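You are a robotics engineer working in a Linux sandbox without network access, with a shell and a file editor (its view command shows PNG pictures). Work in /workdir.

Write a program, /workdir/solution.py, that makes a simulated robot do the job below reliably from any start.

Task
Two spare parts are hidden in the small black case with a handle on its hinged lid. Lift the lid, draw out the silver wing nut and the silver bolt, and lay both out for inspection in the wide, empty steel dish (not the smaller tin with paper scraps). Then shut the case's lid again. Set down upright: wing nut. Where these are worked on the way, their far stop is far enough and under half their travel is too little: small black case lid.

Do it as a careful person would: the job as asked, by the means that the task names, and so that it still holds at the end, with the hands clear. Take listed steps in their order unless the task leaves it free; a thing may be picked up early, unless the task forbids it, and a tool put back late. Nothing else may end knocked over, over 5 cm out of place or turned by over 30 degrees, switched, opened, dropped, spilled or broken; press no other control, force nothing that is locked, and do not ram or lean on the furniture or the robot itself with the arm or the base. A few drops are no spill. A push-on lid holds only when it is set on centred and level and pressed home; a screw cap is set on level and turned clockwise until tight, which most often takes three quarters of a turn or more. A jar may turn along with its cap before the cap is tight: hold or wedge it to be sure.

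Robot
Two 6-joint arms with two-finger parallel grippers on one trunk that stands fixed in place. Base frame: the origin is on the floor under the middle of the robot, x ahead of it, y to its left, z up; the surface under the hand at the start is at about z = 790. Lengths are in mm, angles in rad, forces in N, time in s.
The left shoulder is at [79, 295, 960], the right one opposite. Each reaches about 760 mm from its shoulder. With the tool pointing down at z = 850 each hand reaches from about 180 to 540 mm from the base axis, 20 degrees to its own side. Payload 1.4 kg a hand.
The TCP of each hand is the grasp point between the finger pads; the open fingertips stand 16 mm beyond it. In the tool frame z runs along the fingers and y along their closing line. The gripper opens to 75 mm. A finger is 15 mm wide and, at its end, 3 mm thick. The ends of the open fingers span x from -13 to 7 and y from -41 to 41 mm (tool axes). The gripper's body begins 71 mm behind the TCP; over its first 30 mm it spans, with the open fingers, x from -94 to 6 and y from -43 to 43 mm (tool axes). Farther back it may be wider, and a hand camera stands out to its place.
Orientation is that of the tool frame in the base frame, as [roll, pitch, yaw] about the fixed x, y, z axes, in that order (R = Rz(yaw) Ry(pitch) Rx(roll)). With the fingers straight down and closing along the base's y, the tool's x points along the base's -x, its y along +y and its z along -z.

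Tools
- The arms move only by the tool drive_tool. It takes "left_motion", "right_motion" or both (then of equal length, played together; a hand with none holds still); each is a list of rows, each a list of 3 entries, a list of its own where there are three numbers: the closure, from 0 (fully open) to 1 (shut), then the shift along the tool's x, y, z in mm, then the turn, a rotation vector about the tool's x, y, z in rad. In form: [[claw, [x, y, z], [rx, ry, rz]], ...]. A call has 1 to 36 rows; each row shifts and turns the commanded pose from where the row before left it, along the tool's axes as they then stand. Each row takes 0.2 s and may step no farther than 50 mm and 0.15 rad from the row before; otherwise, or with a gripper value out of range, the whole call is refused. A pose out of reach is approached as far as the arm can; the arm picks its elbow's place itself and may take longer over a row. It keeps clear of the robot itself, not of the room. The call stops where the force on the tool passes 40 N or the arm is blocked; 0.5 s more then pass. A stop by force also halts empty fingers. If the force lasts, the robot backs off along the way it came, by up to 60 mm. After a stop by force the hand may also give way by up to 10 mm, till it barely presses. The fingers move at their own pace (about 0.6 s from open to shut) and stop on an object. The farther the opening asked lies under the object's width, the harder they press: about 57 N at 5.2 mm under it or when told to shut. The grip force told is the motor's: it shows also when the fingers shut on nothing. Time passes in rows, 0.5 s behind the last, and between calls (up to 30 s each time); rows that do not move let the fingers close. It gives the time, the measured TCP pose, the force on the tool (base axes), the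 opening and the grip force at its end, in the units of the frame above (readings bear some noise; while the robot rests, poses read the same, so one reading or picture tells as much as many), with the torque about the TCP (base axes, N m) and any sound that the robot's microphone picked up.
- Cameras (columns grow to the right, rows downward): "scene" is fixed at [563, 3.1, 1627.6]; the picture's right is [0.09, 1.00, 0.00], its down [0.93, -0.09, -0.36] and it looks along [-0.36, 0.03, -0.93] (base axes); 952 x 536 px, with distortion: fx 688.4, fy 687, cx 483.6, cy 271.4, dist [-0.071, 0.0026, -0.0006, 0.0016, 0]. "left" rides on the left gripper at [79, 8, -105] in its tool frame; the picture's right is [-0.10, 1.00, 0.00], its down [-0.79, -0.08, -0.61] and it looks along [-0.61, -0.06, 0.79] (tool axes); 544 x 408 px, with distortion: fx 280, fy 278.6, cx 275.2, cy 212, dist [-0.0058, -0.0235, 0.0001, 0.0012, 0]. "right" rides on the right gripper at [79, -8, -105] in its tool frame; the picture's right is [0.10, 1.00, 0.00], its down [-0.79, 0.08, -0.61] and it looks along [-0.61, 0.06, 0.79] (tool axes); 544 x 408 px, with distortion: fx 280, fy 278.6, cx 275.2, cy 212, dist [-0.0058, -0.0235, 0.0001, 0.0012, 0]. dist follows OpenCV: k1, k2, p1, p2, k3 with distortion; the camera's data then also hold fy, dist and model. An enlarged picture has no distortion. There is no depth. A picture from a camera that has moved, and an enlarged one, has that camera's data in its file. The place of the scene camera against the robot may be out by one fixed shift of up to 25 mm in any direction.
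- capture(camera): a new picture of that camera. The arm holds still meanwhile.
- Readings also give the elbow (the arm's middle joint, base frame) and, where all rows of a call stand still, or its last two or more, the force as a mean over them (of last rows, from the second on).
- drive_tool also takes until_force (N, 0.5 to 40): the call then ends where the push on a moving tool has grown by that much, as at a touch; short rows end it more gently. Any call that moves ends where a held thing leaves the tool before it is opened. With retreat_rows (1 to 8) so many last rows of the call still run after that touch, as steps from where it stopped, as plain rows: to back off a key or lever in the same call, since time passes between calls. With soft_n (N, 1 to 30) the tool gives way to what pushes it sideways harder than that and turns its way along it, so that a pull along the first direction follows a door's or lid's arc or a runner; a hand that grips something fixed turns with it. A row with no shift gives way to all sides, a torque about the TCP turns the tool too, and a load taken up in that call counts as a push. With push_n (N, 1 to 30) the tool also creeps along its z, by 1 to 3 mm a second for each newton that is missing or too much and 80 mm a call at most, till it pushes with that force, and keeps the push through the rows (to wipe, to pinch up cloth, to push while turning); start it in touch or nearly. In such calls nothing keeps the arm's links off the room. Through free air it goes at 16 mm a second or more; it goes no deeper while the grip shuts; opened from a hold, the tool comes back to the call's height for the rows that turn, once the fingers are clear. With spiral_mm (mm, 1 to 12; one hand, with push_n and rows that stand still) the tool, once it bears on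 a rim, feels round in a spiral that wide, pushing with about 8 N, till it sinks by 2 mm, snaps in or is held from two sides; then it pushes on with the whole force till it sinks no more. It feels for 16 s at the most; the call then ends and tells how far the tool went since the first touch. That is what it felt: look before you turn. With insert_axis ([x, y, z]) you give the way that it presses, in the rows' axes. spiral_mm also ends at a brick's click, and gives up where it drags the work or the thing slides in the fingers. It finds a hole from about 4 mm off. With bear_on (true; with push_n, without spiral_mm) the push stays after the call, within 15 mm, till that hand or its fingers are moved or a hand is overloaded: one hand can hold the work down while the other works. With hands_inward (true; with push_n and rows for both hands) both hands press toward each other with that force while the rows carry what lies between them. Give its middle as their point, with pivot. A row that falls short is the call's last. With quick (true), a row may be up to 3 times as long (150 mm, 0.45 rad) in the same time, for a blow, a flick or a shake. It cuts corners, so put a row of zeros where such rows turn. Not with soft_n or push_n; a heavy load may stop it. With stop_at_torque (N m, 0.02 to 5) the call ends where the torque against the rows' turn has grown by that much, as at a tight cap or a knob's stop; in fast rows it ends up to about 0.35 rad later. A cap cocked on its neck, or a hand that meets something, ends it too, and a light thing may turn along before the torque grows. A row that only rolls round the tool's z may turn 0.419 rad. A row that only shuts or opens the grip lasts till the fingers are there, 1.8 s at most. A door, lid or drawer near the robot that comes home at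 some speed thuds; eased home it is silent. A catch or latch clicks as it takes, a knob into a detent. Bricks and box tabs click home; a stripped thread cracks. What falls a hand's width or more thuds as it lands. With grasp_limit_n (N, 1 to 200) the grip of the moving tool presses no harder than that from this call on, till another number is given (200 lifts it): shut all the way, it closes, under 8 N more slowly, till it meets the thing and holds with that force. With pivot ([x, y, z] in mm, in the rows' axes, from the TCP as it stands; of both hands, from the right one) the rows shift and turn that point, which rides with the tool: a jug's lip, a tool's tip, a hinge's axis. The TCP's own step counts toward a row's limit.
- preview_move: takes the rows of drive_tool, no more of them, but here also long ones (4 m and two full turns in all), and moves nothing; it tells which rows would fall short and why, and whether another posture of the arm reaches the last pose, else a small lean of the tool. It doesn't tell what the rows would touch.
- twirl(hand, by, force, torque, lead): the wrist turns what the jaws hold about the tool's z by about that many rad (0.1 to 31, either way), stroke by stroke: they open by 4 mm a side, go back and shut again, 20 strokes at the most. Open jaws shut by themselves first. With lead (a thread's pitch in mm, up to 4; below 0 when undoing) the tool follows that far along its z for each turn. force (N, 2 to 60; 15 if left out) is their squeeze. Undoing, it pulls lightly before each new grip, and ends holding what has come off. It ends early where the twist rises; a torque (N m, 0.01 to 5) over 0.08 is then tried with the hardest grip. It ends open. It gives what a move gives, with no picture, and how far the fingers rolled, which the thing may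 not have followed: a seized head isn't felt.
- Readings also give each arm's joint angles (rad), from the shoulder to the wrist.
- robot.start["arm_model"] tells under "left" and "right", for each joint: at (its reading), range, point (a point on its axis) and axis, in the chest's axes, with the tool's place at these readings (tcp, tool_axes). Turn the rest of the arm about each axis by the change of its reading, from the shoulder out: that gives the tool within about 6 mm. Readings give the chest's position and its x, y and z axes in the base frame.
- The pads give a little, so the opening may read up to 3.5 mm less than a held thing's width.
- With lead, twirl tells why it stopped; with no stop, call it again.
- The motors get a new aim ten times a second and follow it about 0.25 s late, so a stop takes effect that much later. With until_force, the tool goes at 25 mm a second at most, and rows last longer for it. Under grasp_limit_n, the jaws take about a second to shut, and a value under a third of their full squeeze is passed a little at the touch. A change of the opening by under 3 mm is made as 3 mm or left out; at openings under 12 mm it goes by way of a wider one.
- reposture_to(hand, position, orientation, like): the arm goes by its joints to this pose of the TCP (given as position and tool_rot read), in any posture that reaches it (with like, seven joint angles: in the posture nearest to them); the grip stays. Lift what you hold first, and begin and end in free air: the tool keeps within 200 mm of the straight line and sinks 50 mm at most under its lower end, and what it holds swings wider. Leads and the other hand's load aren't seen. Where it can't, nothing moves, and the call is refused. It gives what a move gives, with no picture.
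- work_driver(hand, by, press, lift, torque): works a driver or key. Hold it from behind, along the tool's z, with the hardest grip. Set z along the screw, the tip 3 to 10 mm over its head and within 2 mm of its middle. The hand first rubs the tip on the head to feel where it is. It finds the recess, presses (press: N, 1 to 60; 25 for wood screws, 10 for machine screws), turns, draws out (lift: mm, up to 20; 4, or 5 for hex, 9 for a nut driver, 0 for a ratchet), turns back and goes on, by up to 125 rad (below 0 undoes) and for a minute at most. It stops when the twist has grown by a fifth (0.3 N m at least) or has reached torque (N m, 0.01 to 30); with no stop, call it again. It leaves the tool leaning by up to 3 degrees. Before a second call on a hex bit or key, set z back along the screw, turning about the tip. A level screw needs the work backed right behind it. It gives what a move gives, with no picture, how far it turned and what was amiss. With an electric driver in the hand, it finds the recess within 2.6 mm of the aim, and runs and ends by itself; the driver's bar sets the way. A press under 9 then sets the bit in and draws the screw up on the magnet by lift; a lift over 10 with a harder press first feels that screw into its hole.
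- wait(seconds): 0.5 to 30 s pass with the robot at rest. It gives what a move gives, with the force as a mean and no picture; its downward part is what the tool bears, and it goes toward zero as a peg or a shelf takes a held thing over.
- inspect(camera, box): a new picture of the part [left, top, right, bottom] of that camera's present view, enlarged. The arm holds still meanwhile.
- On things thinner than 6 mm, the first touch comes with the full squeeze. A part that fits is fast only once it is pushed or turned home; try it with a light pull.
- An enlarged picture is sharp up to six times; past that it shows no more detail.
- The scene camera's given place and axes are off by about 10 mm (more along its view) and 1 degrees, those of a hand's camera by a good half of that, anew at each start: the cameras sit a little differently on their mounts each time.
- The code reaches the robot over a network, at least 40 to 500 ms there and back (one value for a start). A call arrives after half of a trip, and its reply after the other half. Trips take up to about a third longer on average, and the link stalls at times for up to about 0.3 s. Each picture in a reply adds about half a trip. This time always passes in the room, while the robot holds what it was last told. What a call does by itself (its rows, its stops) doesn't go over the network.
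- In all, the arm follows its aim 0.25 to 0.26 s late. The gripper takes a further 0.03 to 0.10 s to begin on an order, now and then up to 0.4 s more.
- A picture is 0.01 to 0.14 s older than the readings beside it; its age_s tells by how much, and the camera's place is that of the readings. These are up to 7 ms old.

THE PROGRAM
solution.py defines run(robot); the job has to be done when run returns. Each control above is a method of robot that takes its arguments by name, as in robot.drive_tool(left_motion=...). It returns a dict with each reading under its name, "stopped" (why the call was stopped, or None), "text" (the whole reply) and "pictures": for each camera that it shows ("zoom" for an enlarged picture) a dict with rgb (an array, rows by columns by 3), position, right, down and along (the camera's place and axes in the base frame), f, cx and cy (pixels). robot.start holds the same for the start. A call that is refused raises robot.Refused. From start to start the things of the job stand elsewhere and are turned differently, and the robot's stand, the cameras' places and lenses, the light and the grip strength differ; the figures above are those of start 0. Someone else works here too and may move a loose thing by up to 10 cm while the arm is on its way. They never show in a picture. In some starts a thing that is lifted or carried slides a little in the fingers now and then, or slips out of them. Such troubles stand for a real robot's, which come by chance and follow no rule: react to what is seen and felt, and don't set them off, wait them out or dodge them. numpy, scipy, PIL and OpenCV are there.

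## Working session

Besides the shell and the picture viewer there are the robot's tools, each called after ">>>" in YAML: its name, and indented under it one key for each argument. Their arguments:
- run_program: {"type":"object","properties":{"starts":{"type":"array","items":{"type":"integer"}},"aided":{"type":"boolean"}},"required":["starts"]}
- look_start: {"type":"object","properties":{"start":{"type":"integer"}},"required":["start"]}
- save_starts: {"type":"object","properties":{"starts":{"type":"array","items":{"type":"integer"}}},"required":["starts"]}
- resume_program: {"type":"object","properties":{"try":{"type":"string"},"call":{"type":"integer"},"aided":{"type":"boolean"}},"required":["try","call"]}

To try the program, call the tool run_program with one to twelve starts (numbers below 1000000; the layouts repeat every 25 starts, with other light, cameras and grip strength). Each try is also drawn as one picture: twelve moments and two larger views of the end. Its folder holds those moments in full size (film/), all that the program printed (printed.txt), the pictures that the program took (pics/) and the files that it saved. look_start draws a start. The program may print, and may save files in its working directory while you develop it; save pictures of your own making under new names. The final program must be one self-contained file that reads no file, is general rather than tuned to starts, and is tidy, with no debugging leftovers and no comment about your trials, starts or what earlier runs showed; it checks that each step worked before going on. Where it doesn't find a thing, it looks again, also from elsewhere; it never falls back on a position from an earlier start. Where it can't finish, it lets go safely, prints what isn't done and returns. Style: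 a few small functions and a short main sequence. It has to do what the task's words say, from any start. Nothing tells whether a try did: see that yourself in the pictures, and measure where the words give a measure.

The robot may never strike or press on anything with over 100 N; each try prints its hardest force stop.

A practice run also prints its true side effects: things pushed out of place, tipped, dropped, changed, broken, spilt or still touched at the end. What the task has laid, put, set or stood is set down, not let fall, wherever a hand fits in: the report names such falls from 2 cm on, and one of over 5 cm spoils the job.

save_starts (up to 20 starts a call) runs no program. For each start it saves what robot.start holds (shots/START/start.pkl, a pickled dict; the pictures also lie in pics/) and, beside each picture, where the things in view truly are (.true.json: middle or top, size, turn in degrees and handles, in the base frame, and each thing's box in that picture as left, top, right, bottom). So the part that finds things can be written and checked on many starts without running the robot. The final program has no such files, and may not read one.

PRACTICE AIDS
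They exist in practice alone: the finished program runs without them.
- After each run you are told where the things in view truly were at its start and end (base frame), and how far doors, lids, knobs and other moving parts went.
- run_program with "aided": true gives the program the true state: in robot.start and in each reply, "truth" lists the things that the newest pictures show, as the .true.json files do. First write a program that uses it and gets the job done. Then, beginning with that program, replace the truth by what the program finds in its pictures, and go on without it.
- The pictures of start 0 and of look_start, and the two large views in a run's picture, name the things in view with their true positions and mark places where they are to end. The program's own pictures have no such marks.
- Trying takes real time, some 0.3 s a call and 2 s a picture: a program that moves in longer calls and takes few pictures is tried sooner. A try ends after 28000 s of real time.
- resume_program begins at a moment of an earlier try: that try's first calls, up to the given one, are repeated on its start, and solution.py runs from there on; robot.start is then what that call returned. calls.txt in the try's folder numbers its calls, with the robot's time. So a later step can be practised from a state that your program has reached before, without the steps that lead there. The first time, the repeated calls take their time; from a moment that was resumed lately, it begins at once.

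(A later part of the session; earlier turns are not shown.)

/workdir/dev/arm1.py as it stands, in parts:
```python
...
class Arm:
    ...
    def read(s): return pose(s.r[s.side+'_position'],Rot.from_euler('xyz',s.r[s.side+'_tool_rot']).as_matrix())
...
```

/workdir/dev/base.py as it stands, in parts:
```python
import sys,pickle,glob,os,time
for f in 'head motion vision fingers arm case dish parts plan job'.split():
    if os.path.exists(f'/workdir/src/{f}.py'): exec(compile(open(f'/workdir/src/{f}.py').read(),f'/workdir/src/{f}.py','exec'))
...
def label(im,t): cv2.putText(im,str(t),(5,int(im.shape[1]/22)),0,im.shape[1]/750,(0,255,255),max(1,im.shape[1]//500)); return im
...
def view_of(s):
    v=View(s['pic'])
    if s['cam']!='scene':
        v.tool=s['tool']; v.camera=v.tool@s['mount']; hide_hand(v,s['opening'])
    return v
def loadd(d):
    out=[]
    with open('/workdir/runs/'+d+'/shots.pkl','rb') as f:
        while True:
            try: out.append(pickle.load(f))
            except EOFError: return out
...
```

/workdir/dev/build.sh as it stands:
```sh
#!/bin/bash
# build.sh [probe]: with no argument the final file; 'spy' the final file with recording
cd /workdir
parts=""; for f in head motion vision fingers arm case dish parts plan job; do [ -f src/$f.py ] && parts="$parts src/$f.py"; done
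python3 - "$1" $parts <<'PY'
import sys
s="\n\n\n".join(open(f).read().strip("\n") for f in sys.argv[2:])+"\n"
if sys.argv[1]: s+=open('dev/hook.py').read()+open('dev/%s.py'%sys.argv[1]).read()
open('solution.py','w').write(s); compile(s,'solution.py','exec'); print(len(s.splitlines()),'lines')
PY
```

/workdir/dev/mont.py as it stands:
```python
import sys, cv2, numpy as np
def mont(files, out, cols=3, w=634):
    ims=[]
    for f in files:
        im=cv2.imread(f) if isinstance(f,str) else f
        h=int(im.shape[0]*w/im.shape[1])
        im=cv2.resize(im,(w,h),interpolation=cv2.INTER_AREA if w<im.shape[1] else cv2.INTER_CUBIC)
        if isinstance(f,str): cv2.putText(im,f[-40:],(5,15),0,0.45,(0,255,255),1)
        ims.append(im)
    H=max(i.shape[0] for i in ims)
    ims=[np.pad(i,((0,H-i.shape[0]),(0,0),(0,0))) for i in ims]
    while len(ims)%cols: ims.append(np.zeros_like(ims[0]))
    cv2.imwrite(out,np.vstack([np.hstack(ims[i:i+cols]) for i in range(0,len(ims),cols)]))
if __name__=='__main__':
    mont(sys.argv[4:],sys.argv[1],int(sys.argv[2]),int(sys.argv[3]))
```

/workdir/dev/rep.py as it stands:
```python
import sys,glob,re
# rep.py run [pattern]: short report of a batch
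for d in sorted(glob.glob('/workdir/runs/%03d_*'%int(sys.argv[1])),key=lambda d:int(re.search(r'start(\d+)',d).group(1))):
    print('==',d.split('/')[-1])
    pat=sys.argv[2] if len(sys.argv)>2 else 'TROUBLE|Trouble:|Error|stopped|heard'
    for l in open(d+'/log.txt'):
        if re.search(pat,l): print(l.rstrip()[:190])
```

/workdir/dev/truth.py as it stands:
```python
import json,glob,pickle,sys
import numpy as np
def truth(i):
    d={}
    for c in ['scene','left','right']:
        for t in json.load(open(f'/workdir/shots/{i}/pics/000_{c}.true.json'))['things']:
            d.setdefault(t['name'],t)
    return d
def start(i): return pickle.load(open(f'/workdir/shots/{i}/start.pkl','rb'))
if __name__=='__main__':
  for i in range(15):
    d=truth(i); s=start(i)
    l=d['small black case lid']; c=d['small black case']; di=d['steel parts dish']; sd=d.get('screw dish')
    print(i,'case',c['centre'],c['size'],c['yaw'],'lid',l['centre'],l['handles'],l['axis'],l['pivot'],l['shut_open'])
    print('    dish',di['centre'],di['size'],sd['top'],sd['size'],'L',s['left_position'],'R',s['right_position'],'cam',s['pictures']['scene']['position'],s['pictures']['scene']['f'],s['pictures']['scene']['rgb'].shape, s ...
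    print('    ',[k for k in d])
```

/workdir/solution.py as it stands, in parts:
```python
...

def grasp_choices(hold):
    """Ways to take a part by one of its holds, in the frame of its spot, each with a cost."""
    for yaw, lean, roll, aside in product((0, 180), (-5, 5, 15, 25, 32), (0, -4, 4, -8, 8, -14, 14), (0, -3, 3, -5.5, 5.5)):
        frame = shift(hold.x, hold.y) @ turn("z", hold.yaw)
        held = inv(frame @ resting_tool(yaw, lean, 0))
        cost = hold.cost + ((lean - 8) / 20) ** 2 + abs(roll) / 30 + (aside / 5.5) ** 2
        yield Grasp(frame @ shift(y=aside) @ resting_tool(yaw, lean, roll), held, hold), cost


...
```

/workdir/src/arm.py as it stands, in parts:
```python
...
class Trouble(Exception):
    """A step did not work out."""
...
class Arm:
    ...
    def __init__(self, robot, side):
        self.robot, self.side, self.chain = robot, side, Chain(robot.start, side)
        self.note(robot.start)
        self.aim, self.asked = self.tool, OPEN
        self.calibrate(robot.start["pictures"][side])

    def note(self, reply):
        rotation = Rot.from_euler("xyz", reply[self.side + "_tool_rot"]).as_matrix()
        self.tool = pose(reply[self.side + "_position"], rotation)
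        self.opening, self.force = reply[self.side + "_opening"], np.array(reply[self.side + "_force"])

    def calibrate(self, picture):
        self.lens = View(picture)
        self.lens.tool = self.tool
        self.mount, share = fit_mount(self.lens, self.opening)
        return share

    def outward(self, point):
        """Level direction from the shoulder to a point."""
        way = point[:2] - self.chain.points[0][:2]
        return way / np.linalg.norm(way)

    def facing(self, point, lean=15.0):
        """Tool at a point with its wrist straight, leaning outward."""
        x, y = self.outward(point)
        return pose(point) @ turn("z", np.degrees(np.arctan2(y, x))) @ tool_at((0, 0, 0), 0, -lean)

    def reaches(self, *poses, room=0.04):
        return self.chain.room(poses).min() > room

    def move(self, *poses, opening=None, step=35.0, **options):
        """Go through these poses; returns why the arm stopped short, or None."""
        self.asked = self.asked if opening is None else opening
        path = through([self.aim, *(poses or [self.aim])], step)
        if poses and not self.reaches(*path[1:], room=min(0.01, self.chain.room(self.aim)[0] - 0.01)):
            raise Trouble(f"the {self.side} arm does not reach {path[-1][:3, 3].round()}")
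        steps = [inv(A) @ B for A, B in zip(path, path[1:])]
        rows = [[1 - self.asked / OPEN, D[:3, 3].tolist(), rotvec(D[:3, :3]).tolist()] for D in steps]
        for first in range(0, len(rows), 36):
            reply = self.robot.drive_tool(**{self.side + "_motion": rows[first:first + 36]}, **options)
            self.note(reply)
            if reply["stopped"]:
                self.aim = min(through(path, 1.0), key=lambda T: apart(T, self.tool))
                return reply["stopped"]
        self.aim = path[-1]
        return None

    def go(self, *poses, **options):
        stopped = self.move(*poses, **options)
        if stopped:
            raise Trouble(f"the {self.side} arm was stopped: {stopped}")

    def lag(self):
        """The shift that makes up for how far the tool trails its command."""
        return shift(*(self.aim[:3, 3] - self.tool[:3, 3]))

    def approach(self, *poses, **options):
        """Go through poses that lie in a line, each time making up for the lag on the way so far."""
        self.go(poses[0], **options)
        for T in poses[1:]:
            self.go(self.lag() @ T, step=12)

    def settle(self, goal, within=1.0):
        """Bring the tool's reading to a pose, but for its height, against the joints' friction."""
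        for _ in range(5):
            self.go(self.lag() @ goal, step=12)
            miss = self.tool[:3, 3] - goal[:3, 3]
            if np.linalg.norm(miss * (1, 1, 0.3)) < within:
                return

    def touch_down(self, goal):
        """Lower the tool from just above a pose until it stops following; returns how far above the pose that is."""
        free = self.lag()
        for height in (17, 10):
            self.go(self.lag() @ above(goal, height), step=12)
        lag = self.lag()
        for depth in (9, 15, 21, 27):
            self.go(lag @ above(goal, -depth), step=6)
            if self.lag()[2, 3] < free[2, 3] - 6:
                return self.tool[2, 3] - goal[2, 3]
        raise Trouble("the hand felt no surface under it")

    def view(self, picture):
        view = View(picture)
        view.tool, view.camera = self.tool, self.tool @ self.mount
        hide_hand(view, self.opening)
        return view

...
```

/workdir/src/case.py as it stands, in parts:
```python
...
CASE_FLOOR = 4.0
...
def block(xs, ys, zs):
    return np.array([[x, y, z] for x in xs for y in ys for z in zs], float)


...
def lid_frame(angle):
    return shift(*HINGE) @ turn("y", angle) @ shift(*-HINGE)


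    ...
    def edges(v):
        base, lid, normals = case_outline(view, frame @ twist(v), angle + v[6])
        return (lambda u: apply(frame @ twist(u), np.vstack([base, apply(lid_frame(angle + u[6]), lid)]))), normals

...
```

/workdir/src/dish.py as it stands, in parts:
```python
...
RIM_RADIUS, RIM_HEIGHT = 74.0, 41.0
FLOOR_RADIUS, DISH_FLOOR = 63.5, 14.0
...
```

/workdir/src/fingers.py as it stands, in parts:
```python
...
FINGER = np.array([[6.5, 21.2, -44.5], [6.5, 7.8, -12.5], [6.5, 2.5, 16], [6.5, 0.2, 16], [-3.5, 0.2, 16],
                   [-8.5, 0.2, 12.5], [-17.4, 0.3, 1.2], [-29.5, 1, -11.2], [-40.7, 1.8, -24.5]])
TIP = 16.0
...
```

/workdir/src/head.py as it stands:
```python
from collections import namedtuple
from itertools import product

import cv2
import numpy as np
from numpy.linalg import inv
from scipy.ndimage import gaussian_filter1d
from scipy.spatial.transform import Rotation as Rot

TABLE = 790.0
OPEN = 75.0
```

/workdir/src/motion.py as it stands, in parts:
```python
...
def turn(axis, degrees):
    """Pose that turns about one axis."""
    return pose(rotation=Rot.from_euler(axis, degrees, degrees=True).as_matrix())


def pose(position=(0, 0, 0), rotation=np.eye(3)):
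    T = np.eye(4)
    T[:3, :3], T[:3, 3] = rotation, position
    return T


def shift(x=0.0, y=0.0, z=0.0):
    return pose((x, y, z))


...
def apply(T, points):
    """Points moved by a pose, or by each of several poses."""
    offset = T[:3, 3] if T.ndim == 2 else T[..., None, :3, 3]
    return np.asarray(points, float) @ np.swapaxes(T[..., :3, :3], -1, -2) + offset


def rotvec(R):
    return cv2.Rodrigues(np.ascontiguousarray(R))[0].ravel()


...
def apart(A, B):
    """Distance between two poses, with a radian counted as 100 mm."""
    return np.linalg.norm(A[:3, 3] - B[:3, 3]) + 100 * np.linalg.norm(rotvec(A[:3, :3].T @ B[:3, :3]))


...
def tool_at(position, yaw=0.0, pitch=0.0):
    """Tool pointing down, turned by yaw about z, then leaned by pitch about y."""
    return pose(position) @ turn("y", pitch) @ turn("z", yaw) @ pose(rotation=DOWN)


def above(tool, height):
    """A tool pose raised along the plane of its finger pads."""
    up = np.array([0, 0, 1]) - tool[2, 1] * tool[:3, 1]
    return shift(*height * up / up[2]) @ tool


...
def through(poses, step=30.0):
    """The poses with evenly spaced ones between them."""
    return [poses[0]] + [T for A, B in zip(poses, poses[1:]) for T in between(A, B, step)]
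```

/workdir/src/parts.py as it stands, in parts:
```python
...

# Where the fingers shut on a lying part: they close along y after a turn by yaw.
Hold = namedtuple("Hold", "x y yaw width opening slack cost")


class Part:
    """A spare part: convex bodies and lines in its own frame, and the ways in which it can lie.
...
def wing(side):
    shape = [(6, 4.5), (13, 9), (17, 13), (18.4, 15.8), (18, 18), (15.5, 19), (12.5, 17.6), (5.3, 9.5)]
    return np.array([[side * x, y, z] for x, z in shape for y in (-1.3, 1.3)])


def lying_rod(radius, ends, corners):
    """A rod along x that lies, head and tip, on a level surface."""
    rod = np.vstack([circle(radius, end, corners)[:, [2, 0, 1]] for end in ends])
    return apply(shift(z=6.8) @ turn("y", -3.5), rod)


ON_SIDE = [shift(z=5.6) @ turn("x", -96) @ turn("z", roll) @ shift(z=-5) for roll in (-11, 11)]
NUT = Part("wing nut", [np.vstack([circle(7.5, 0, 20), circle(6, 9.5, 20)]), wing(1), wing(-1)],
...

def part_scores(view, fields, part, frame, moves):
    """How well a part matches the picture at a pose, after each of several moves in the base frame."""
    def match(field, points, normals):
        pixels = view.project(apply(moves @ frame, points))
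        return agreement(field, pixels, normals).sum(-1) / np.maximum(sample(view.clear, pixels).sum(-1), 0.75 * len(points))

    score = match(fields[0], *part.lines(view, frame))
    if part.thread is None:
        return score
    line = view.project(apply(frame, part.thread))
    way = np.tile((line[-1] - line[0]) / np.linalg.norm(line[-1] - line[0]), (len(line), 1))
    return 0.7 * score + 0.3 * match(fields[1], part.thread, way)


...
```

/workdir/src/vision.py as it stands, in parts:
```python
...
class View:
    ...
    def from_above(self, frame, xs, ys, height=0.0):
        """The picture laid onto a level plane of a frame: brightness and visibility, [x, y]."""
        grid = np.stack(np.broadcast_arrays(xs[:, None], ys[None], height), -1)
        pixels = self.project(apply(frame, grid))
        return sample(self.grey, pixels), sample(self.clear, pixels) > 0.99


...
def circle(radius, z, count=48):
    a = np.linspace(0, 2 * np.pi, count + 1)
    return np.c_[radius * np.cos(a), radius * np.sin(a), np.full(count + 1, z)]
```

```bash
cd /workdir && python3 dev/rep.py 15 'grasp|touch |miss|touched' | cut -c1-90 | head -120
```

```text
== 015_start1
grasp wing nut left [175.6  24.9  -1.9] [0.  0.  2.1]
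  touch -1.4 reading [0.5 0.3 1.3]
  miss [ 0.5 -0.2  0.5]
  touched [ 1.6 -0.2  3.9] 11.5
grasp bolt left [176.    5.   -0.3] [2.  0.  0.4]
  touch 0.2 reading [ 0.8 -0.8 -0.3]
  miss [ 1.4 -0.9 -0.2]
  touched [ 1.5 -0.4  4.5] 8.3
grasp bolt right [180.   5. 180.] [2.  0.  0.4]
  touch -0.6 reading [0.  1.1 0.6]
  miss [ 1.4  4.2 -0.5]
  touched [0.3 0.5 1.7] 8.6
== 015_start2
grasp wing nut left [175.9  15.   -1.1] [0.  0.  1.3]
  touch 0.6 reading [-0.4 -0.7 -0.6]
  miss [-3.1 -0.7  1.1]
  touched [-0.3 -0.4  7.7] 11.3
grasp bolt left [176.    5.   -0.3] [2.  0.  0.4]
  touch -1.1 reading [0.5 0.2 1. ]
  miss [-0.4 -0.1  0.1]
  touched [1.7 0.7 3.2] 8.6
grasp bolt right [180.   5. 180.] [2.  0.  0.4]
  touch 8.1 reading [-1.5  3.  -8. ]
  touch 2.9 reading [-0.1 -1.9 -2.9]
  miss [-0.9 -0.7 -0.8]
  touched [0.3 0.2 0.3] 8.6
== 015_start3
grasp wing nut left [175.6  24.9  -1.9] [0.  0.  2.1]
  touch -0.9 reading [-0.1  0.7  1.1]
  miss [-1.   2.2  1.5]
  touched [-0.9  0.3  3.2] 11.5
grasp bolt left [176.    5.   -0.3] [2.  0.  0.4]
  touch 0.1 reading [-0.6  1.  -0. ]
  miss [-1.6  1.8  0.6]
  touched [-1.  -0.2  4.5] 8.5
grasp bolt right [180.   5. 180.] [2.  0.  0.4]
  touch 5.4 reading [-0.5 -1.8 -5.3]
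  miss [-5.9 -2.5  0.3]
  touched [1.4 0.5 0.7] 8.5
== 015_start4
grasp wing nut right [-175.9   15.  -178.9] [-0.   0.   1.3]
  touch -0.2 reading [-3.8 -2.3  1.5]
  miss [-5.9 -1.7  2. ]
  touch 1.3 reading [-2.  -1.1 -0.6]
  miss [-6.  -0.3  2. ]
  touch -1.5 reading [-2.2 -0.2  2.3]
  miss [-4.5 -0.4  1.6]
  touched [ 0.4  0.1 -0.1] 11.4
grasp bolt left [180.   5.  -0.] [2.  0.  0.4]
  touch -2.8 reading [ 1.3 -1.6  2.6]
  miss [ 1.9 -1.4  0.2]
  touched [-0.4  0.4  2.5] 8.4
grasp bolt right [180.   5.  -0.] [2.  0.  0.4]
  touch 0.4 reading [-0.   0.7 -0.4]
  miss [-0.5  1.3  0.3]
  touched [-0.7  0.4  3.5] 8.4
== 015_start6
grasp wing nut left [175.9  15.   -1.1] [0.  0.  1.3]
  touch -0.1 reading [-1.3 -0.   0.4]
  miss [-0.5  0.4  0.3]
  touched [-0.1  0.6  3.7] 11.6
grasp wing nut right [180.   5. 180.] [-0.   0.   0.4]
  touch -2.1 reading [-0.4  1.2  2.1]
  miss [-0.7  0.2 -0.4]
  touched [-0.2  0.2  0.7] 11.4
grasp bolt left [176.    5.   -0.3] [2.  0.  0.4]
  touch -1.4 reading [-1.2  2.1  1.6]
  miss [0.6 2.7 0.6]
  touched [-2.8  1.1  4.1] 8.5
grasp bolt right [180.   5.  -0.] [2.  0.  0.4]
  touch 7.5 reading [ 0.3 -1.2 -7.5]
  touch 3.0 reading [-0.9 -0.2 -2.9]
  miss [-1.3 -0.3 -0.1]
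  touched [-1.5 -0.   2.2] 8.5
== 015_start7
grasp wing nut right [-171.7   14.9 -177.9] [-0.   0.   1.3]
grasp wing nut right [-171.7   14.9 -177.9] [-0.   0.   1.3]
grasp wing nut right [-171.7   14.9 -177.9] [-0.   0.   1.3]
grasp wing nut right [-171.7   14.9 -177.9] [-0.   0.   1.3]
grasp wing nut right [-171.7   14.9 -177.9] [-0.   0.   1.3]
grasp wing nut right [-171.7   14.9 -177.9] [-0.   0.   1.3]
grasp wing nut right [-171.7   14.9 -177.9] [-0.   0.   1.3]
grasp wing nut right [-171.7   14.9 -177.9] [-0.   0.   1.3]
== 015_start9
grasp wing nut right [-171.7   14.9 -177.9] [-0.  -3.   1.3]
  touch 4.0 reading [-3.  -1.4 -3.3]
  miss [-4.5 -0.3  1.3]
  touch -2.7 reading [-2.3 -1.9  3.5]
  miss [-1.9 -0.6  0.4]
  touched [ 1.7 -1.2  7.5] 11.5
grasp bolt left [176.    5.   -0.3] [2.  0.  0.4]
  touch -0.9 reading [-1.4  1.9  1. ]
  miss [-1.   0.4 -0. ]
  touched [1.2 1.4 5.1] 8.5
grasp bolt right [180.   5. 180.] [2.  0.  0.4]
  touch 2.2 reading [-0.1 -1.2 -2.2]
  miss [ 1.3 -1.8 -0.5]
  touched [-0.9  1.4  0.9] 8.5
== 015_start11
grasp wing nut left [175.9  15.   -1.1] [0.  0.  1.3]
  touch -0.3 reading [ 0.6 -1.   0.1]
  miss [-0.4 -1.5  0.3]
  touched [-0.5  0.6  1.1] 11.5
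grasp wing nut right [180.   5. 180.] [-0.   0.   0.4]
  touch -0.9 reading [0.3 0.5 0.9]
  miss [ 2.2  2.8 -0.5]
  touched [-1.  -0.2  3.4] 11.5
grasp bolt left [176.    5.   -0.3] [2.  0.  0.4]
  touch -0.4 reading [ 0.6 -0.9  0.3]
  miss [ 0.1 -1.5  0.4]
  touched [ 0.9 -0.4  3.1] 8.6
grasp bolt right [180.   5. 180.] [2.  0.  0.4]
  touch 0.4 reading [-0.1  2.1 -0.4]
  miss [-1.7  5.1  0.1]
  touched [-1.   0.5  2.9] 8.6
```

```bash
cd /workdir
cd dev && cat > t_tab.py <<'E'
from base import *
XS,YS=np.arange(160,720,2.0),np.arange(-520,520,2.0)
def table_edges(view):
    grey,seen=view.from_above(np.eye(4),XS,YS,TABLE)
    slope=np.hypot(*np.gradient(cv2.GaussianBlur(np.log(grey+20),(0,0),1.0)))
    return np.where(seen,slope,1)
ims=[]
for d,i in (('015_start2',0),('015_start7',0),('015_start1',-1),('014_start14',0),('015_start9',-1),('015_start4',0)):
    S=[s for s in loadd(d) if s['cam']=='scene']; v=view_of(S[i]); e=table_edges(v); g,_=v.from_above(np.eye(4),XS,YS,TABLE)
    im=np.dstack([g]*3).astype(np.uint8); im[e>.02]=(0,200,0); im[e>.04]=(0,0,255); ims.append(label(im,d))
mont(ims,'m.png',2,780)
E
python3 t_tab.py
```

```text
(no output)
```

View /workdir/dev/m.png

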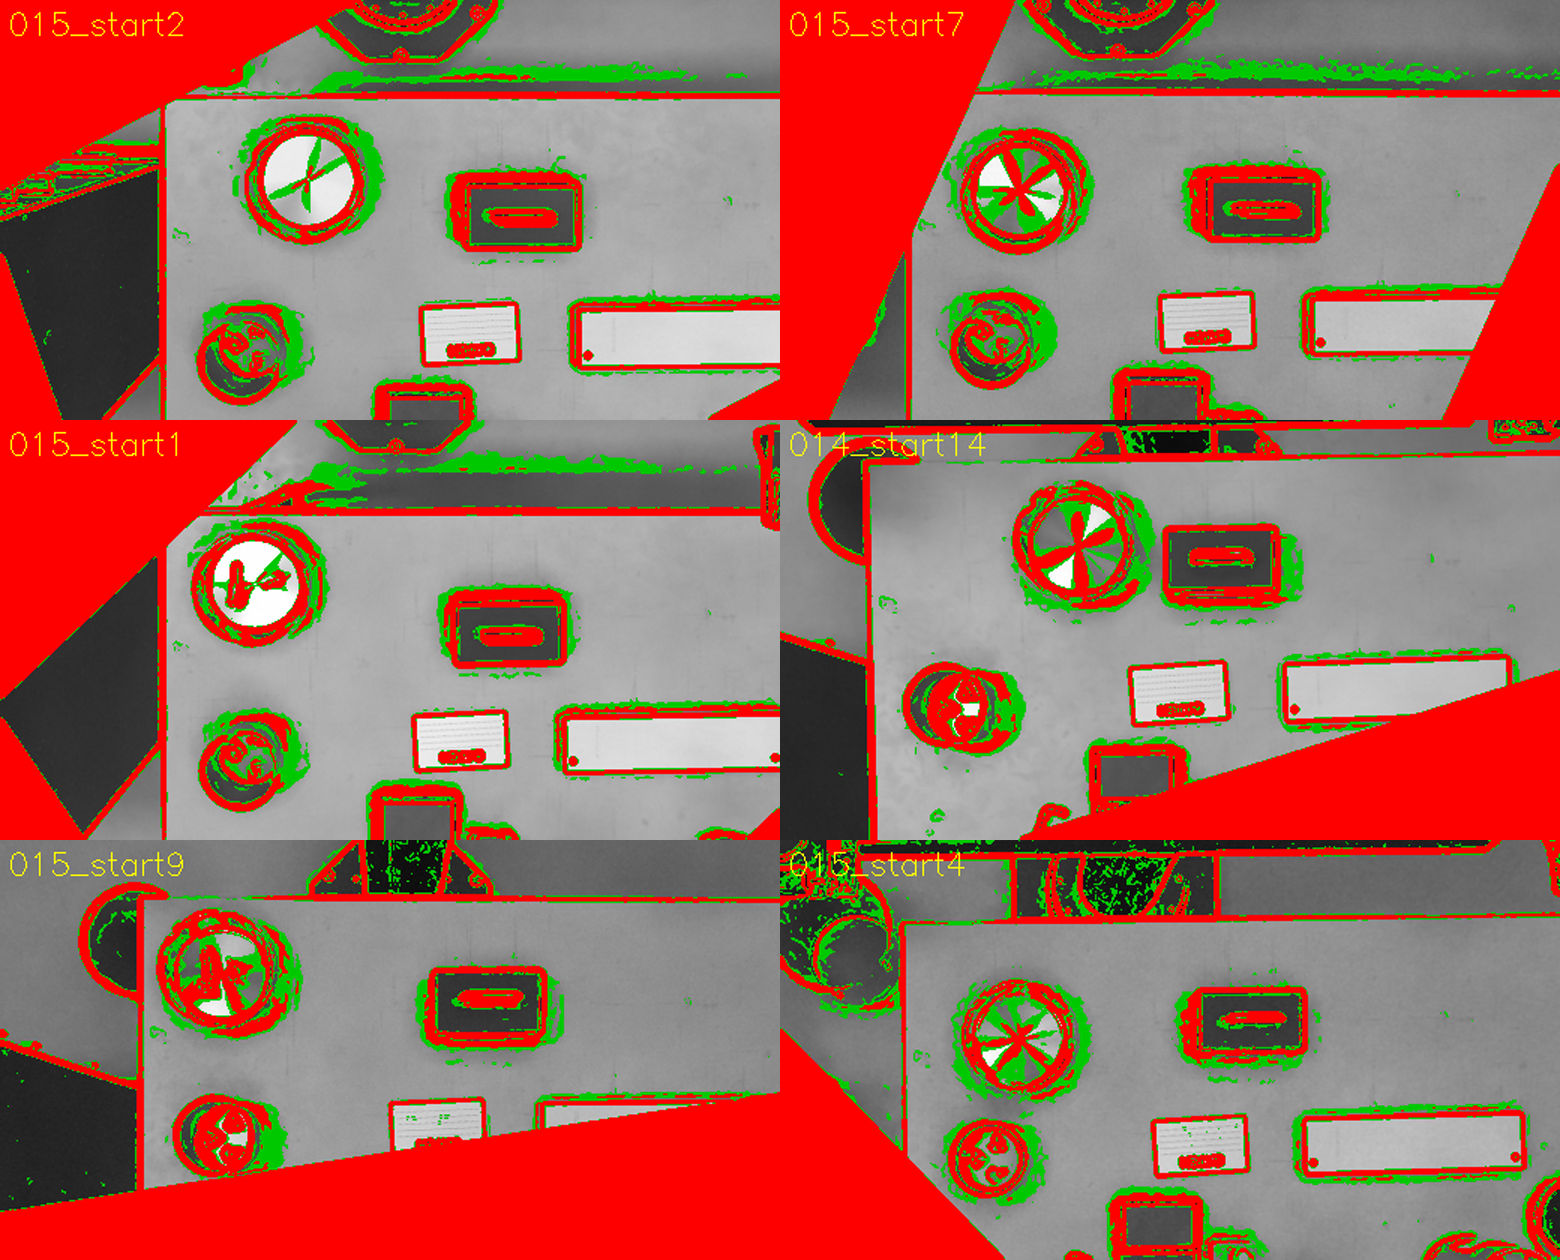

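```bash
cd /workdir && cp -r src src_old3 && python3 - <<'E'
import re
# ---------------- arm
s=open('src/arm.py').read()
s=s.replace('''        self.note(robot.start)
        self.aim, self.asked = self.tool, OPEN
        self.calibrate(robot.start["pictures"][side])
''','''        self.offset, self.has_bearings = np.zeros(3), False
        self.note(robot.start)
        self.aim, self.asked = self.tool, OPEN
        self.calibrate(robot.start["pictures"][side])
''')
s=s.replace('''pose(reply[self.side + "_position"], rotation)
        self.opening, self.force = reply[self.side + "_opening"], np.array(reply[self.side + "_force"])
''','''pose(reply[self.side + "_position"] + self.offset, rotation)
        self.opening = reply[self.side + "_opening"]

    def rebase(self, way):
        """Correct the arm's idea of where it is by a shift."""
        self.offset, self.has_bearings = self.offset + way, True
        self.tool, self.aim, self.chain.tool = (shift(*way) @ T for T in (self.tool, self.aim, self.chain.tool))
        self.chain.points += way
''')
old=s[s.index('    def move('):s.index('    def lag(')]
s=s.replace(old,'''    def go(self, *poses, opening=None, step=35.0):
        """Move through these poses, by at most `step` mm a row."""
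        path = through([self.aim, *(poses or [self.aim])], step)
        if poses and not self.reaches(*path[1:], room=min(0.01, self.chain.room(self.aim)[0] - 0.01)):
            raise Trouble(f"the {self.side} arm does not reach {path[-1][:3, 3].round()}")
        self.asked = self.asked if opening is None else opening
        steps = [inv(A) @ B for A, B in zip(path, path[1:])]
        rows = [[1 - self.asked / OPEN, D[:3, 3].tolist(), rotvec(D[:3, :3]).tolist()] for D in steps]
        for first in range(0, len(rows), 36):
            reply = self.robot.drive_tool(**{self.side + "_motion": rows[first:first + 36]})
            self.note(reply)
            if reply["stopped"]:
                self.aim = min(through(path[first:first + 37], 1.0), key=lambda T: apart(T, self.tool))
                raise Trouble(f"the {self.side} arm was stopped: {reply['stopped']}")
        self.aim = path[-1]

''')
old=s[s.index('    def approach('):s.index('    def settle(')]
s=s.replace(old,'''    def approach(self, *poses):
        """Go through poses that lie in a line, each time making up for the lag on the way so far."""
        self.go(poses[0], step=20)
        for T in poses[1:]:
            self.go(self.lag() @ T, step=12)

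''')
old=s[s.index('    def touch_down('):s.index('    def view(')]
s=s.replace(old,'''    def sink(self, goal, heights):
        for height in heights:
            self.go(self.lag() @ above(goal, height), step=12)

    def touch_down(self, goal):
        """Lower the tool from just above a pose until it stops following; returns how far above the pose that is."""
        free = self.lag()[2, 3]
        self.sink(goal, (17, 10))
        lag = self.lag()
        for depth in (9, 15, 21, 27):
            self.go(lag @ above(goal, -depth), step=6)
            if self.lag()[2, 3] < free - 6:
                return self.tool[2, 3] - goal[2, 3]
        raise Trouble("the hand felt no surface under it")

''')
open('src/arm.py','w').write(s)

# ---------------- parts
s=open('src/parts.py').read()
s=s.replace('''# Where the fingers shut on a lying part: they close along y after a turn by yaw.
Hold = namedtuple("Hold", "x y yaw width opening slack cost")
''','''# Where the fingers shut on a lying part: at a point, closing along y after a turn by yaw, with their
# tips on the floor or `rise` mm above it; `slack` is how far they may miss the point along the pads.
Hold = namedtuple("Hold", "point yaw rise width opening slack cost")
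''')
old=s[s.index('ON_SIDE = '):s.index('def part_scores')]
s=s.replace(old,'''UPRIGHT = 0
ON_ONE_WING = shift(z=9) @ turn("y", 50) @ shift(z=-5)
ON_SIDE = [shift(z=6.7) @ turn("x", -98) @ turn("z", roll) @ shift(z=-5) for roll in (-10, 10)]
BY_WING_TIPS = [Hold((0, 9, 5), 90, 0, 37, 52, 4, 0)]
NUT = Part("wing nut", [np.vstack([circle(7.5, 0, 20), circle(6, 9.5, 20)]), wing(1), wing(-1)],
           [(circle(3.7, 9.5), 1), (circle(5.9, 9.5), 1), (circle(3.7, 0), -1), (circle(7.4, 0), -1)],
           [np.eye(4), ON_ONE_WING] + ON_SIDE,
           [[Hold((0, 0, 5), 0, 0, 13, 30, 3.5, 0)] + [Hold((x, 0, 14), 0, 9, 2.6, 15, 4, 2) for x in (-14, 14)],
            [Hold((-2, 0, 24), 0, 19, 2.6, 18, 5, 0)], BY_WING_TIPS, BY_WING_TIPS])
BOLT = Part("bolt", [lying_rod(4.7, (-28.4, 21.6), 20), lying_rod(9.6, (21.6, 28.2), 6)], [], [np.eye(4)],
            [[Hold((3, 0, 6), 0, 0, 10, 27, 9, 0), Hold((-10, 0, 6), 0, 0, 10, 27, 8, 1.2),
              Hold((0, 0, 6), 90, 0, 56, 72, 3.5, 2.5)]],
            thread=apply(shift(z=6.8) @ turn("y", -3.5), [[x, 0, 0] for x in np.linspace(-26, 19, 24)]))


''')
open('src/parts.py','w').write(s)
E
cat > src/table.py <<'E'
# ---------------------------------------------------------------- the table

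GRID = np.mgrid[160:720:2, -520:520:2].transpose(1, 2, 0).astype(float)


def table_edges(view):
    """How steeply the brightness changes at each cell of the table; unseen cells count as edges."""
    grey, seen = view.from_above(np.eye(4), GRID[:, 0, 0], GRID[0, :, 1], TABLE)
    return np.where(seen, np.hypot(*np.gradient(cv2.GaussianBlur(np.log(grey + 20), (0, 0), 1.0))), 1.0)


def free_spots(edges, case, dish):
    """Plain places on the table beside the case and the dish, no nearer to the robot than these stand."""
    room = 2 * cv2.distanceTransform((edges < 0.045).astype(np.uint8), cv2.DIST_L2, 5)
    (case_x, case_y), (dish_x, dish_y) = case[:2, 3], dish[:2, 3]
    low = min(case_x - 40, dish_x - FLOOR_RADIUS) + 25, min(dish_y, case_y - 190)
    high = max(case_x, dish_x) + 40, max(dish_y, case_y + 190)
    good = (room > 34) & ((GRID > low) & (GRID < high)).all(-1)
    return GRID[::10, ::10][good[::10, ::10]]


def new_things(before, edges, taken):
    """Places on the table, but for the cells that are taken, where edges have appeared; the clearest first."""
    fresh = np.clip(edges - cv2.dilate(before, np.ones((3, 3))) - 0.03, 0, 0.08) * ~taken * (edges < 1)
    mass, places = cv2.GaussianBlur(fresh, (0, 0), 5), []
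    while mass.max() > 0.002 and len(places) < 4:
        x, y = GRID[np.unravel_index(mass.argmax(), mass.shape)]
        mass[np.linalg.norm(GRID - (x, y), axis=-1) < 40] = 0
        places.append(shift(x, y, TABLE))
    return places
E
sed -i 's/case dish parts plan job/case dish table parts plan job/' dev/build.sh dev/base.py
cat > src/plan.py <<'E'
# ---------------------------------------------------------------- what is known, and planning with it

CARRY = TABLE + 64.0  # fingertips at this height pass over the walls of case and dish
LOW = 25.0  # and at this height above their grip they pass over a part
LEANS = (-32, -22, -5, 5, 15, 25, 32)  # degrees; the camera's side of the hand sinks as they grow
MOST_LEAN, MOST_TILT = 41, 26  # of the hand over a floor, and of a nut that is to settle upright
Lying = namedtuple("Lying", "spot rest")
Grasp = namedtuple("Grasp", "tool held hold")


def hand_points(opening):
    """Points all over fingers, gripper body and hand camera, in the tool frame."""
    points = [block(np.linspace(-94, 6, 9), np.linspace(-45, 45, 7), (-71, -100, -130)),
              block((60, 82, 104), (-22, 0, 22), (-90, -112, -134))]
    for z in np.arange(TIP, -70, -6.0):
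        back = np.interp(-z, [-16, -12.5, 24.5, 60], [-3.5, -8.5, -40.7, -70])
        outer = opening / 2 + np.interp(-z, [-16, 12.5, 44.5, 71], [2.5, 7.8, 21, 30])
        points.append(block(np.linspace(back, 6.5, int(3 - back / 8)), (-outer, outer), [z]))
    return np.vstack(points)


def hover(tool):
    """The pose above, with the fingertips at carrying height."""
    low = above(tool, LOW)
    return shift(z=CARRY - apply(low, (0, 0, TIP))[2]) @ low


def gripping(hold, yaw, lean, roll=0, aside=0):
    """A leaning tool with the middle of its pads at a hold, in the frame of the part's spot."""
    tool = turn("z", yaw) @ turn("x", roll) @ tool_at((0, 0, 0), 0, -lean)
    tool = shift(z=hold.rise - apply(tool, FINGER[3:6] * (1, 0, 1))[:, 2].min()) @ tool
    middle = apply(tool, (-1, 0, 0))
    middle += tool[:3, 2] * (hold.point[2] - middle[2]) / tool[2, 2]
    return shift(*hold.point[:2]) @ turn("z", hold.yaw) @ shift(-middle[0], aside - middle[1]) @ tool


def grasp_choices(part, rest, hold):
    """Ways to take a part by one of its holds, each with a cost."""
    for yaw, lean in product((0, 180), LEANS):
        held = inv(gripping(hold, yaw, lean)) @ part.rests[rest]
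        for roll, aside in product((0, -4, 4, -8, 8, -14, 14), (0, -3, 3, -5.5, 5.5)):
            cost = hold.cost + ((lean - 8) / 20) ** 2 + abs(roll) / 30 + (aside / 5.5) ** 2
            yield Grasp(gripping(hold, yaw, lean, roll, aside), held, hold), cost


def setting_down(part, grasp, rest):
    """The tool in the frame of the spot where it lets a part go, or None if it cannot lean that far."""
    tool = part.rests[rest] @ inv(grasp.held)
    lean = np.degrees(np.arctan2(-tool[2, 0], -tool[2, 2]))
    tilt = np.clip(lean, LEANS[0], MOST_LEAN) - lean
    if abs(tilt) > MOST_TILT or abs(tool[2, 1]) > 0.3:
        return None
    tool = pose(rotation=Rot.from_rotvec(np.radians(-tilt) * tool[:3, 1]).as_matrix()) @ tool
    return shift(z=-apply(tool @ grasp.held, part.points)[:, 2].min()) @ tool


def gap_to_box(points, middle, half):
    beyond = np.abs(points - middle) - half
    return np.linalg.norm(np.maximum(beyond, 0), axis=-1) + np.minimum(beyond.max(axis=-1), 0)


class Bench:
    """Where the case, its lid, the dish, the parts and free places on the table were last seen."""

    def __init__(self):
        self.case, self.lid, self.dish, self.parts, self.free = None, 0.0, None, {}, []

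    def beside_case(self, points):
        return gap_to_box(apply(inv(self.case), points)[..., :2], 0, (38.5, 68.5))

    def from_dish_middle(self, points):
        return np.linalg.norm(apply(inv(self.dish), points)[..., :2], axis=-1)

    def holder(self, spot):
        """What a thing at this spot lies in or on."""
        if self.beside_case(spot[:3, 3]) < 0:
            return "case"
        return "dish" if self.from_dish_middle(spot[:3, 3]) < FLOOR_RADIUS + 3 else "table"

    def floor(self, holder):
        return self.case @ shift(z=CASE_FLOOR) if holder == "case" else self.dish @ shift(z=DISH_FLOOR)

    def mouth(self, holder):
        """The rim through which the floor of the case or the dish is seen."""
        if holder == "case":
            return apply(self.case, block((-37.5, 37.5), (-67.5, 67.5), [35]))
        return apply(self.dish, circle(RIM_RADIUS - 3, RIM_HEIGHT))

    def update(self, holder, frame):
        """Note a new pose of the case or the dish; what lies in it goes along."""
        for part, (spot, rest) in self.parts.items():
            if self.holder(spot) == holder:
                self.parts[part] = Lying(frame @ inv(getattr(self, holder)) @ spot, rest)
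        setattr(self, holder, frame)

    def clearance(self, points, but=None):
        """Least distance of each set of points from case, lid, dish and all parts but one."""
        in_lid = apply(inv(self.case @ lid_frame(self.lid)), points)
        case_z, dish_z = (apply(inv(frame), points)[..., 2] for frame in (self.case, self.dish))
        wall = np.interp(dish_z, [DISH_FLOOR, RIM_HEIGHT], [FLOOR_RADIUS + 2, RIM_RADIUS - 2])
        gaps = [np.maximum(np.abs(self.beside_case(points)) - 1.5, case_z - 36),
                gap_to_box(in_lid, (0, 0, 42), (41, 71, 6)), gap_to_box(in_lid, (0, 0, 64), (4, 40, 18)),
                np.maximum(np.abs(self.from_dish_middle(points) - wall) - 3, dish_z - RIM_HEIGHT - 1)]
        for part, (spot, rest) in self.parts.items():
            if part is not but:
                local = apply(inv(spot @ part.rests[rest]), points)
                gaps += [gap_to_box(local, (body.min(0) + body.max(0)) / 2, np.ptp(body, axis=0) / 2)
                         for body in part.bodies]
        return np.min(gaps, axis=(0, -1))

    def route(self, arm, goal, points, but=None):
        """A way to a pose that the arm can follow and on which these points touch nothing."""
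        ends = np.array([arm.aim, goal])
        need = min(10, self.clearance(apply(ends, points), but).min() - 1)
        middle = ends[:, :3, 3].mean(0)
        neutral = arm.facing(middle)
        for height, back, turning in product((0, 110, 170, 220), (0, 50, 110), (False, True)):
            via = [shift(*-back * arm.outward(T[:3, 3]), max(0, TABLE + height - T[2, 3])) @ T for T in ends]
            if turning:
                via.insert(1, shift(*(via[0] + via[1])[:3, 3] / 2 - middle) @ neutral)
            way = np.array(through([arm.aim] + via + [goal], 12))
            if arm.reaches(*way[2:]) and self.clearance(apply(way, points), but).min() > need:
                return [T for T, before in zip(via + [goal], [arm.aim] + via) if apart(T, before) > 0.1] or [goal]
        raise Trouble(f"there is no free way for the {arm.side} arm to {goal[:3, 3].round()}")

    def comfort(self, arm, tools, opening, part, least):
        """How much room the arm has at each tool pose and above it; minus infinity where it has too little."""
        gaps = self.clearance(apply(tools, hand_points(opening)), part)
        comfort, good = np.full(len(tools), -np.inf), gaps > least
        if good.any():
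            room = np.minimum(*(arm.chain.room(poses, bent=True) for poses in (tools[good], list(map(hover, tools[good])))))
            merit = np.minimum(np.where(gaps < 1, 2 * gaps - 4, gaps / 3 - 0.3)[good], np.minimum(room / 0.08 - 1, 2))
            comfort[good] = np.where(room > 0.08, merit, -np.inf)
        return comfort

    def places(self, arm, part, grasp, holder, rest):
        """Places in the dish or on the table where the arm can set a part down, the best first."""
        tool = setting_down(part, grasp, rest)
        if holder == "dish":
            spots = [self.floor("dish") @ shift(x, y) for x, y in product(range(-33, 34, 11), repeat=2)
                     if 20 < np.hypot(x, y) < 35]
        else:
            spots = [T for T in (shift(x, y, TABLE) for x, y in self.free) if self.holder(T) == "table"]
        if tool is None or not spots:
            return []
        spots = np.array([spot @ turn("z", yaw) for spot, yaw in product(spots, range(0, 360, 20))])
        room = self.clearance(apply(spots @ part.rests[rest], part.points), part)
        good = room > (12 if holder == "dish" else 24)
        spots, room, tools = spots[good], room[good], spots[good] @ tool
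        if not good.any():
            return []
        comfort = self.comfort(arm, tools, grasp.hold.opening, part, 3)
        turning = np.array([np.linalg.norm(rotvec(T[:3, :3] @ arm.facing(T[:3, 3])[:3, :3].T)) for T in tools])
        cost = 0.3 * turning + self.from_dish_middle(spots[:, :3, 3]) / 300 - comfort - np.minimum(room, 45) / 30
        return [Lying(spots[i], rest) for i in np.argsort(cost) if np.isfinite(cost[i])]

    def hidden(self, points, eyes):
        """For each place of a camera, the share of these points that lie behind the wall of the case."""
        points, eyes = apply(inv(self.case), points)[None], apply(inv(self.case), eyes)[:, None]
        crossing = points + (eyes - points) * (36 - points[..., 2:]) / (eyes - points)[..., 2:]
        return ((np.abs(crossing[..., :2]) > (37, 67)).any(-1) & (np.abs(points[..., :2]) < (38, 68)).all(-1)).mean(-1)

    def grasps(self, arms, part, lying):
        """Arms and grasps that can take a part from where it lies, the easiest of each kind, with their costs."""
        best = {}
        for arm, hold in product(arms, part.holds[lying.rest]):
            grasps, costs = zip(*part.choices(lying.rest, hold))
            tools = np.array([lying.spot @ grasp.tool for grasp in grasps])
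            hidden = self.hidden(apply(lying.spot @ part.rests[lying.rest], part.points),
                                 (tools @ arm.mount)[:, :3, 3] + (0, 0, LOW))
            for cost, grasp in zip(costs + 1.5 * hidden - self.comfort(arm, tools, hold.opening, part, -2), grasps):
                kind = arm, grasp.held.tobytes()
                if cost < best.get(kind, [np.inf])[0]:
                    best[kind] = cost, arm, grasp
        return sorted(best.values(), key=lambda option: option[0])

    def gain(self, arm, part, grasp, rest):
        """A place that brings a held part on: upright in the dish, or upright at least."""
        holders = ["dish"] if rest == UPRIGHT else ["dish", "table"]
        return next((place for holder in holders for place in self.places(arm, part, grasp, holder, UPRIGHT)), None)

    def relay(self, arms, arm, part, grasp, rest):
        """A place on the table from which a new grasp brings a held part on."""
        tried = []
        for place in self.places(arm, part, grasp, "table", rest):
            if len(tried) < 8 and all(apart(place.spot, spot) > 45 for spot in tried):
                tried.append(place.spot)
                if self.direct_move(self.grasps(arms, part, place), part, rest):
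                    return place
        return None

    def direct_move(self, options, part, rest):
        margin = 1 if rest == UPRIGHT else 4
        return next(((arm, grasp) for cost, arm, grasp in options
                     if cost < options[0][0] + margin and self.gain(arm, part, grasp, rest)), None)

    def next_move(self, arms, part):
        """An arm and a grasp that bring a part on, at once or by way of the table; None if there are none."""
        rest, options = self.parts[part].rest, self.grasps(arms, part, self.parts[part])
        relays = ((arm, grasp) for _, arm, grasp in options[:6] if self.relay(arms, arm, part, grasp, rest))
        return self.direct_move(options, part, rest) or next(relays, None)
E
python3 - <<'E'
s=open('/workdir/src/plan.py').read()
s=s.replace("zip(*part.choices(lying.rest, hold))","zip(*grasp_choices(part, lying.rest, hold))")
old=s[s.index('def grasp_choices'):s.index('def setting_down')]
s=s.replace(old,'''@lru_cache(maxsize=None)
def grasp_choices(part, rest, hold):
    """Ways to take a part by one of its holds, each with a cost."""
    choices = []
    for yaw, lean in product((0, 180), LEANS):
        held = inv(gripping(hold, yaw, lean)) @ part.rests[rest]
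        for roll, aside in product((0, -4, 4, -8, 8, -14, 14), (0, -3, 3, -5.5, 5.5)):
            cost = hold.cost + ((lean - 8) / 20) ** 2 + abs(roll) / 30 + (aside / 5.5) ** 2
            choices.append((Grasp(gripping(hold, yaw, lean, roll, aside), held, hold), cost))
    return choices


''')
open('/workdir/src/plan.py','w').write(s)
s=open('/workdir/src/head.py').read()
open('/workdir/src/head.py','w').write(s.replace("from itertools","from functools import lru_cache\nfrom itertools"))
E
```

```text
(no output)
```

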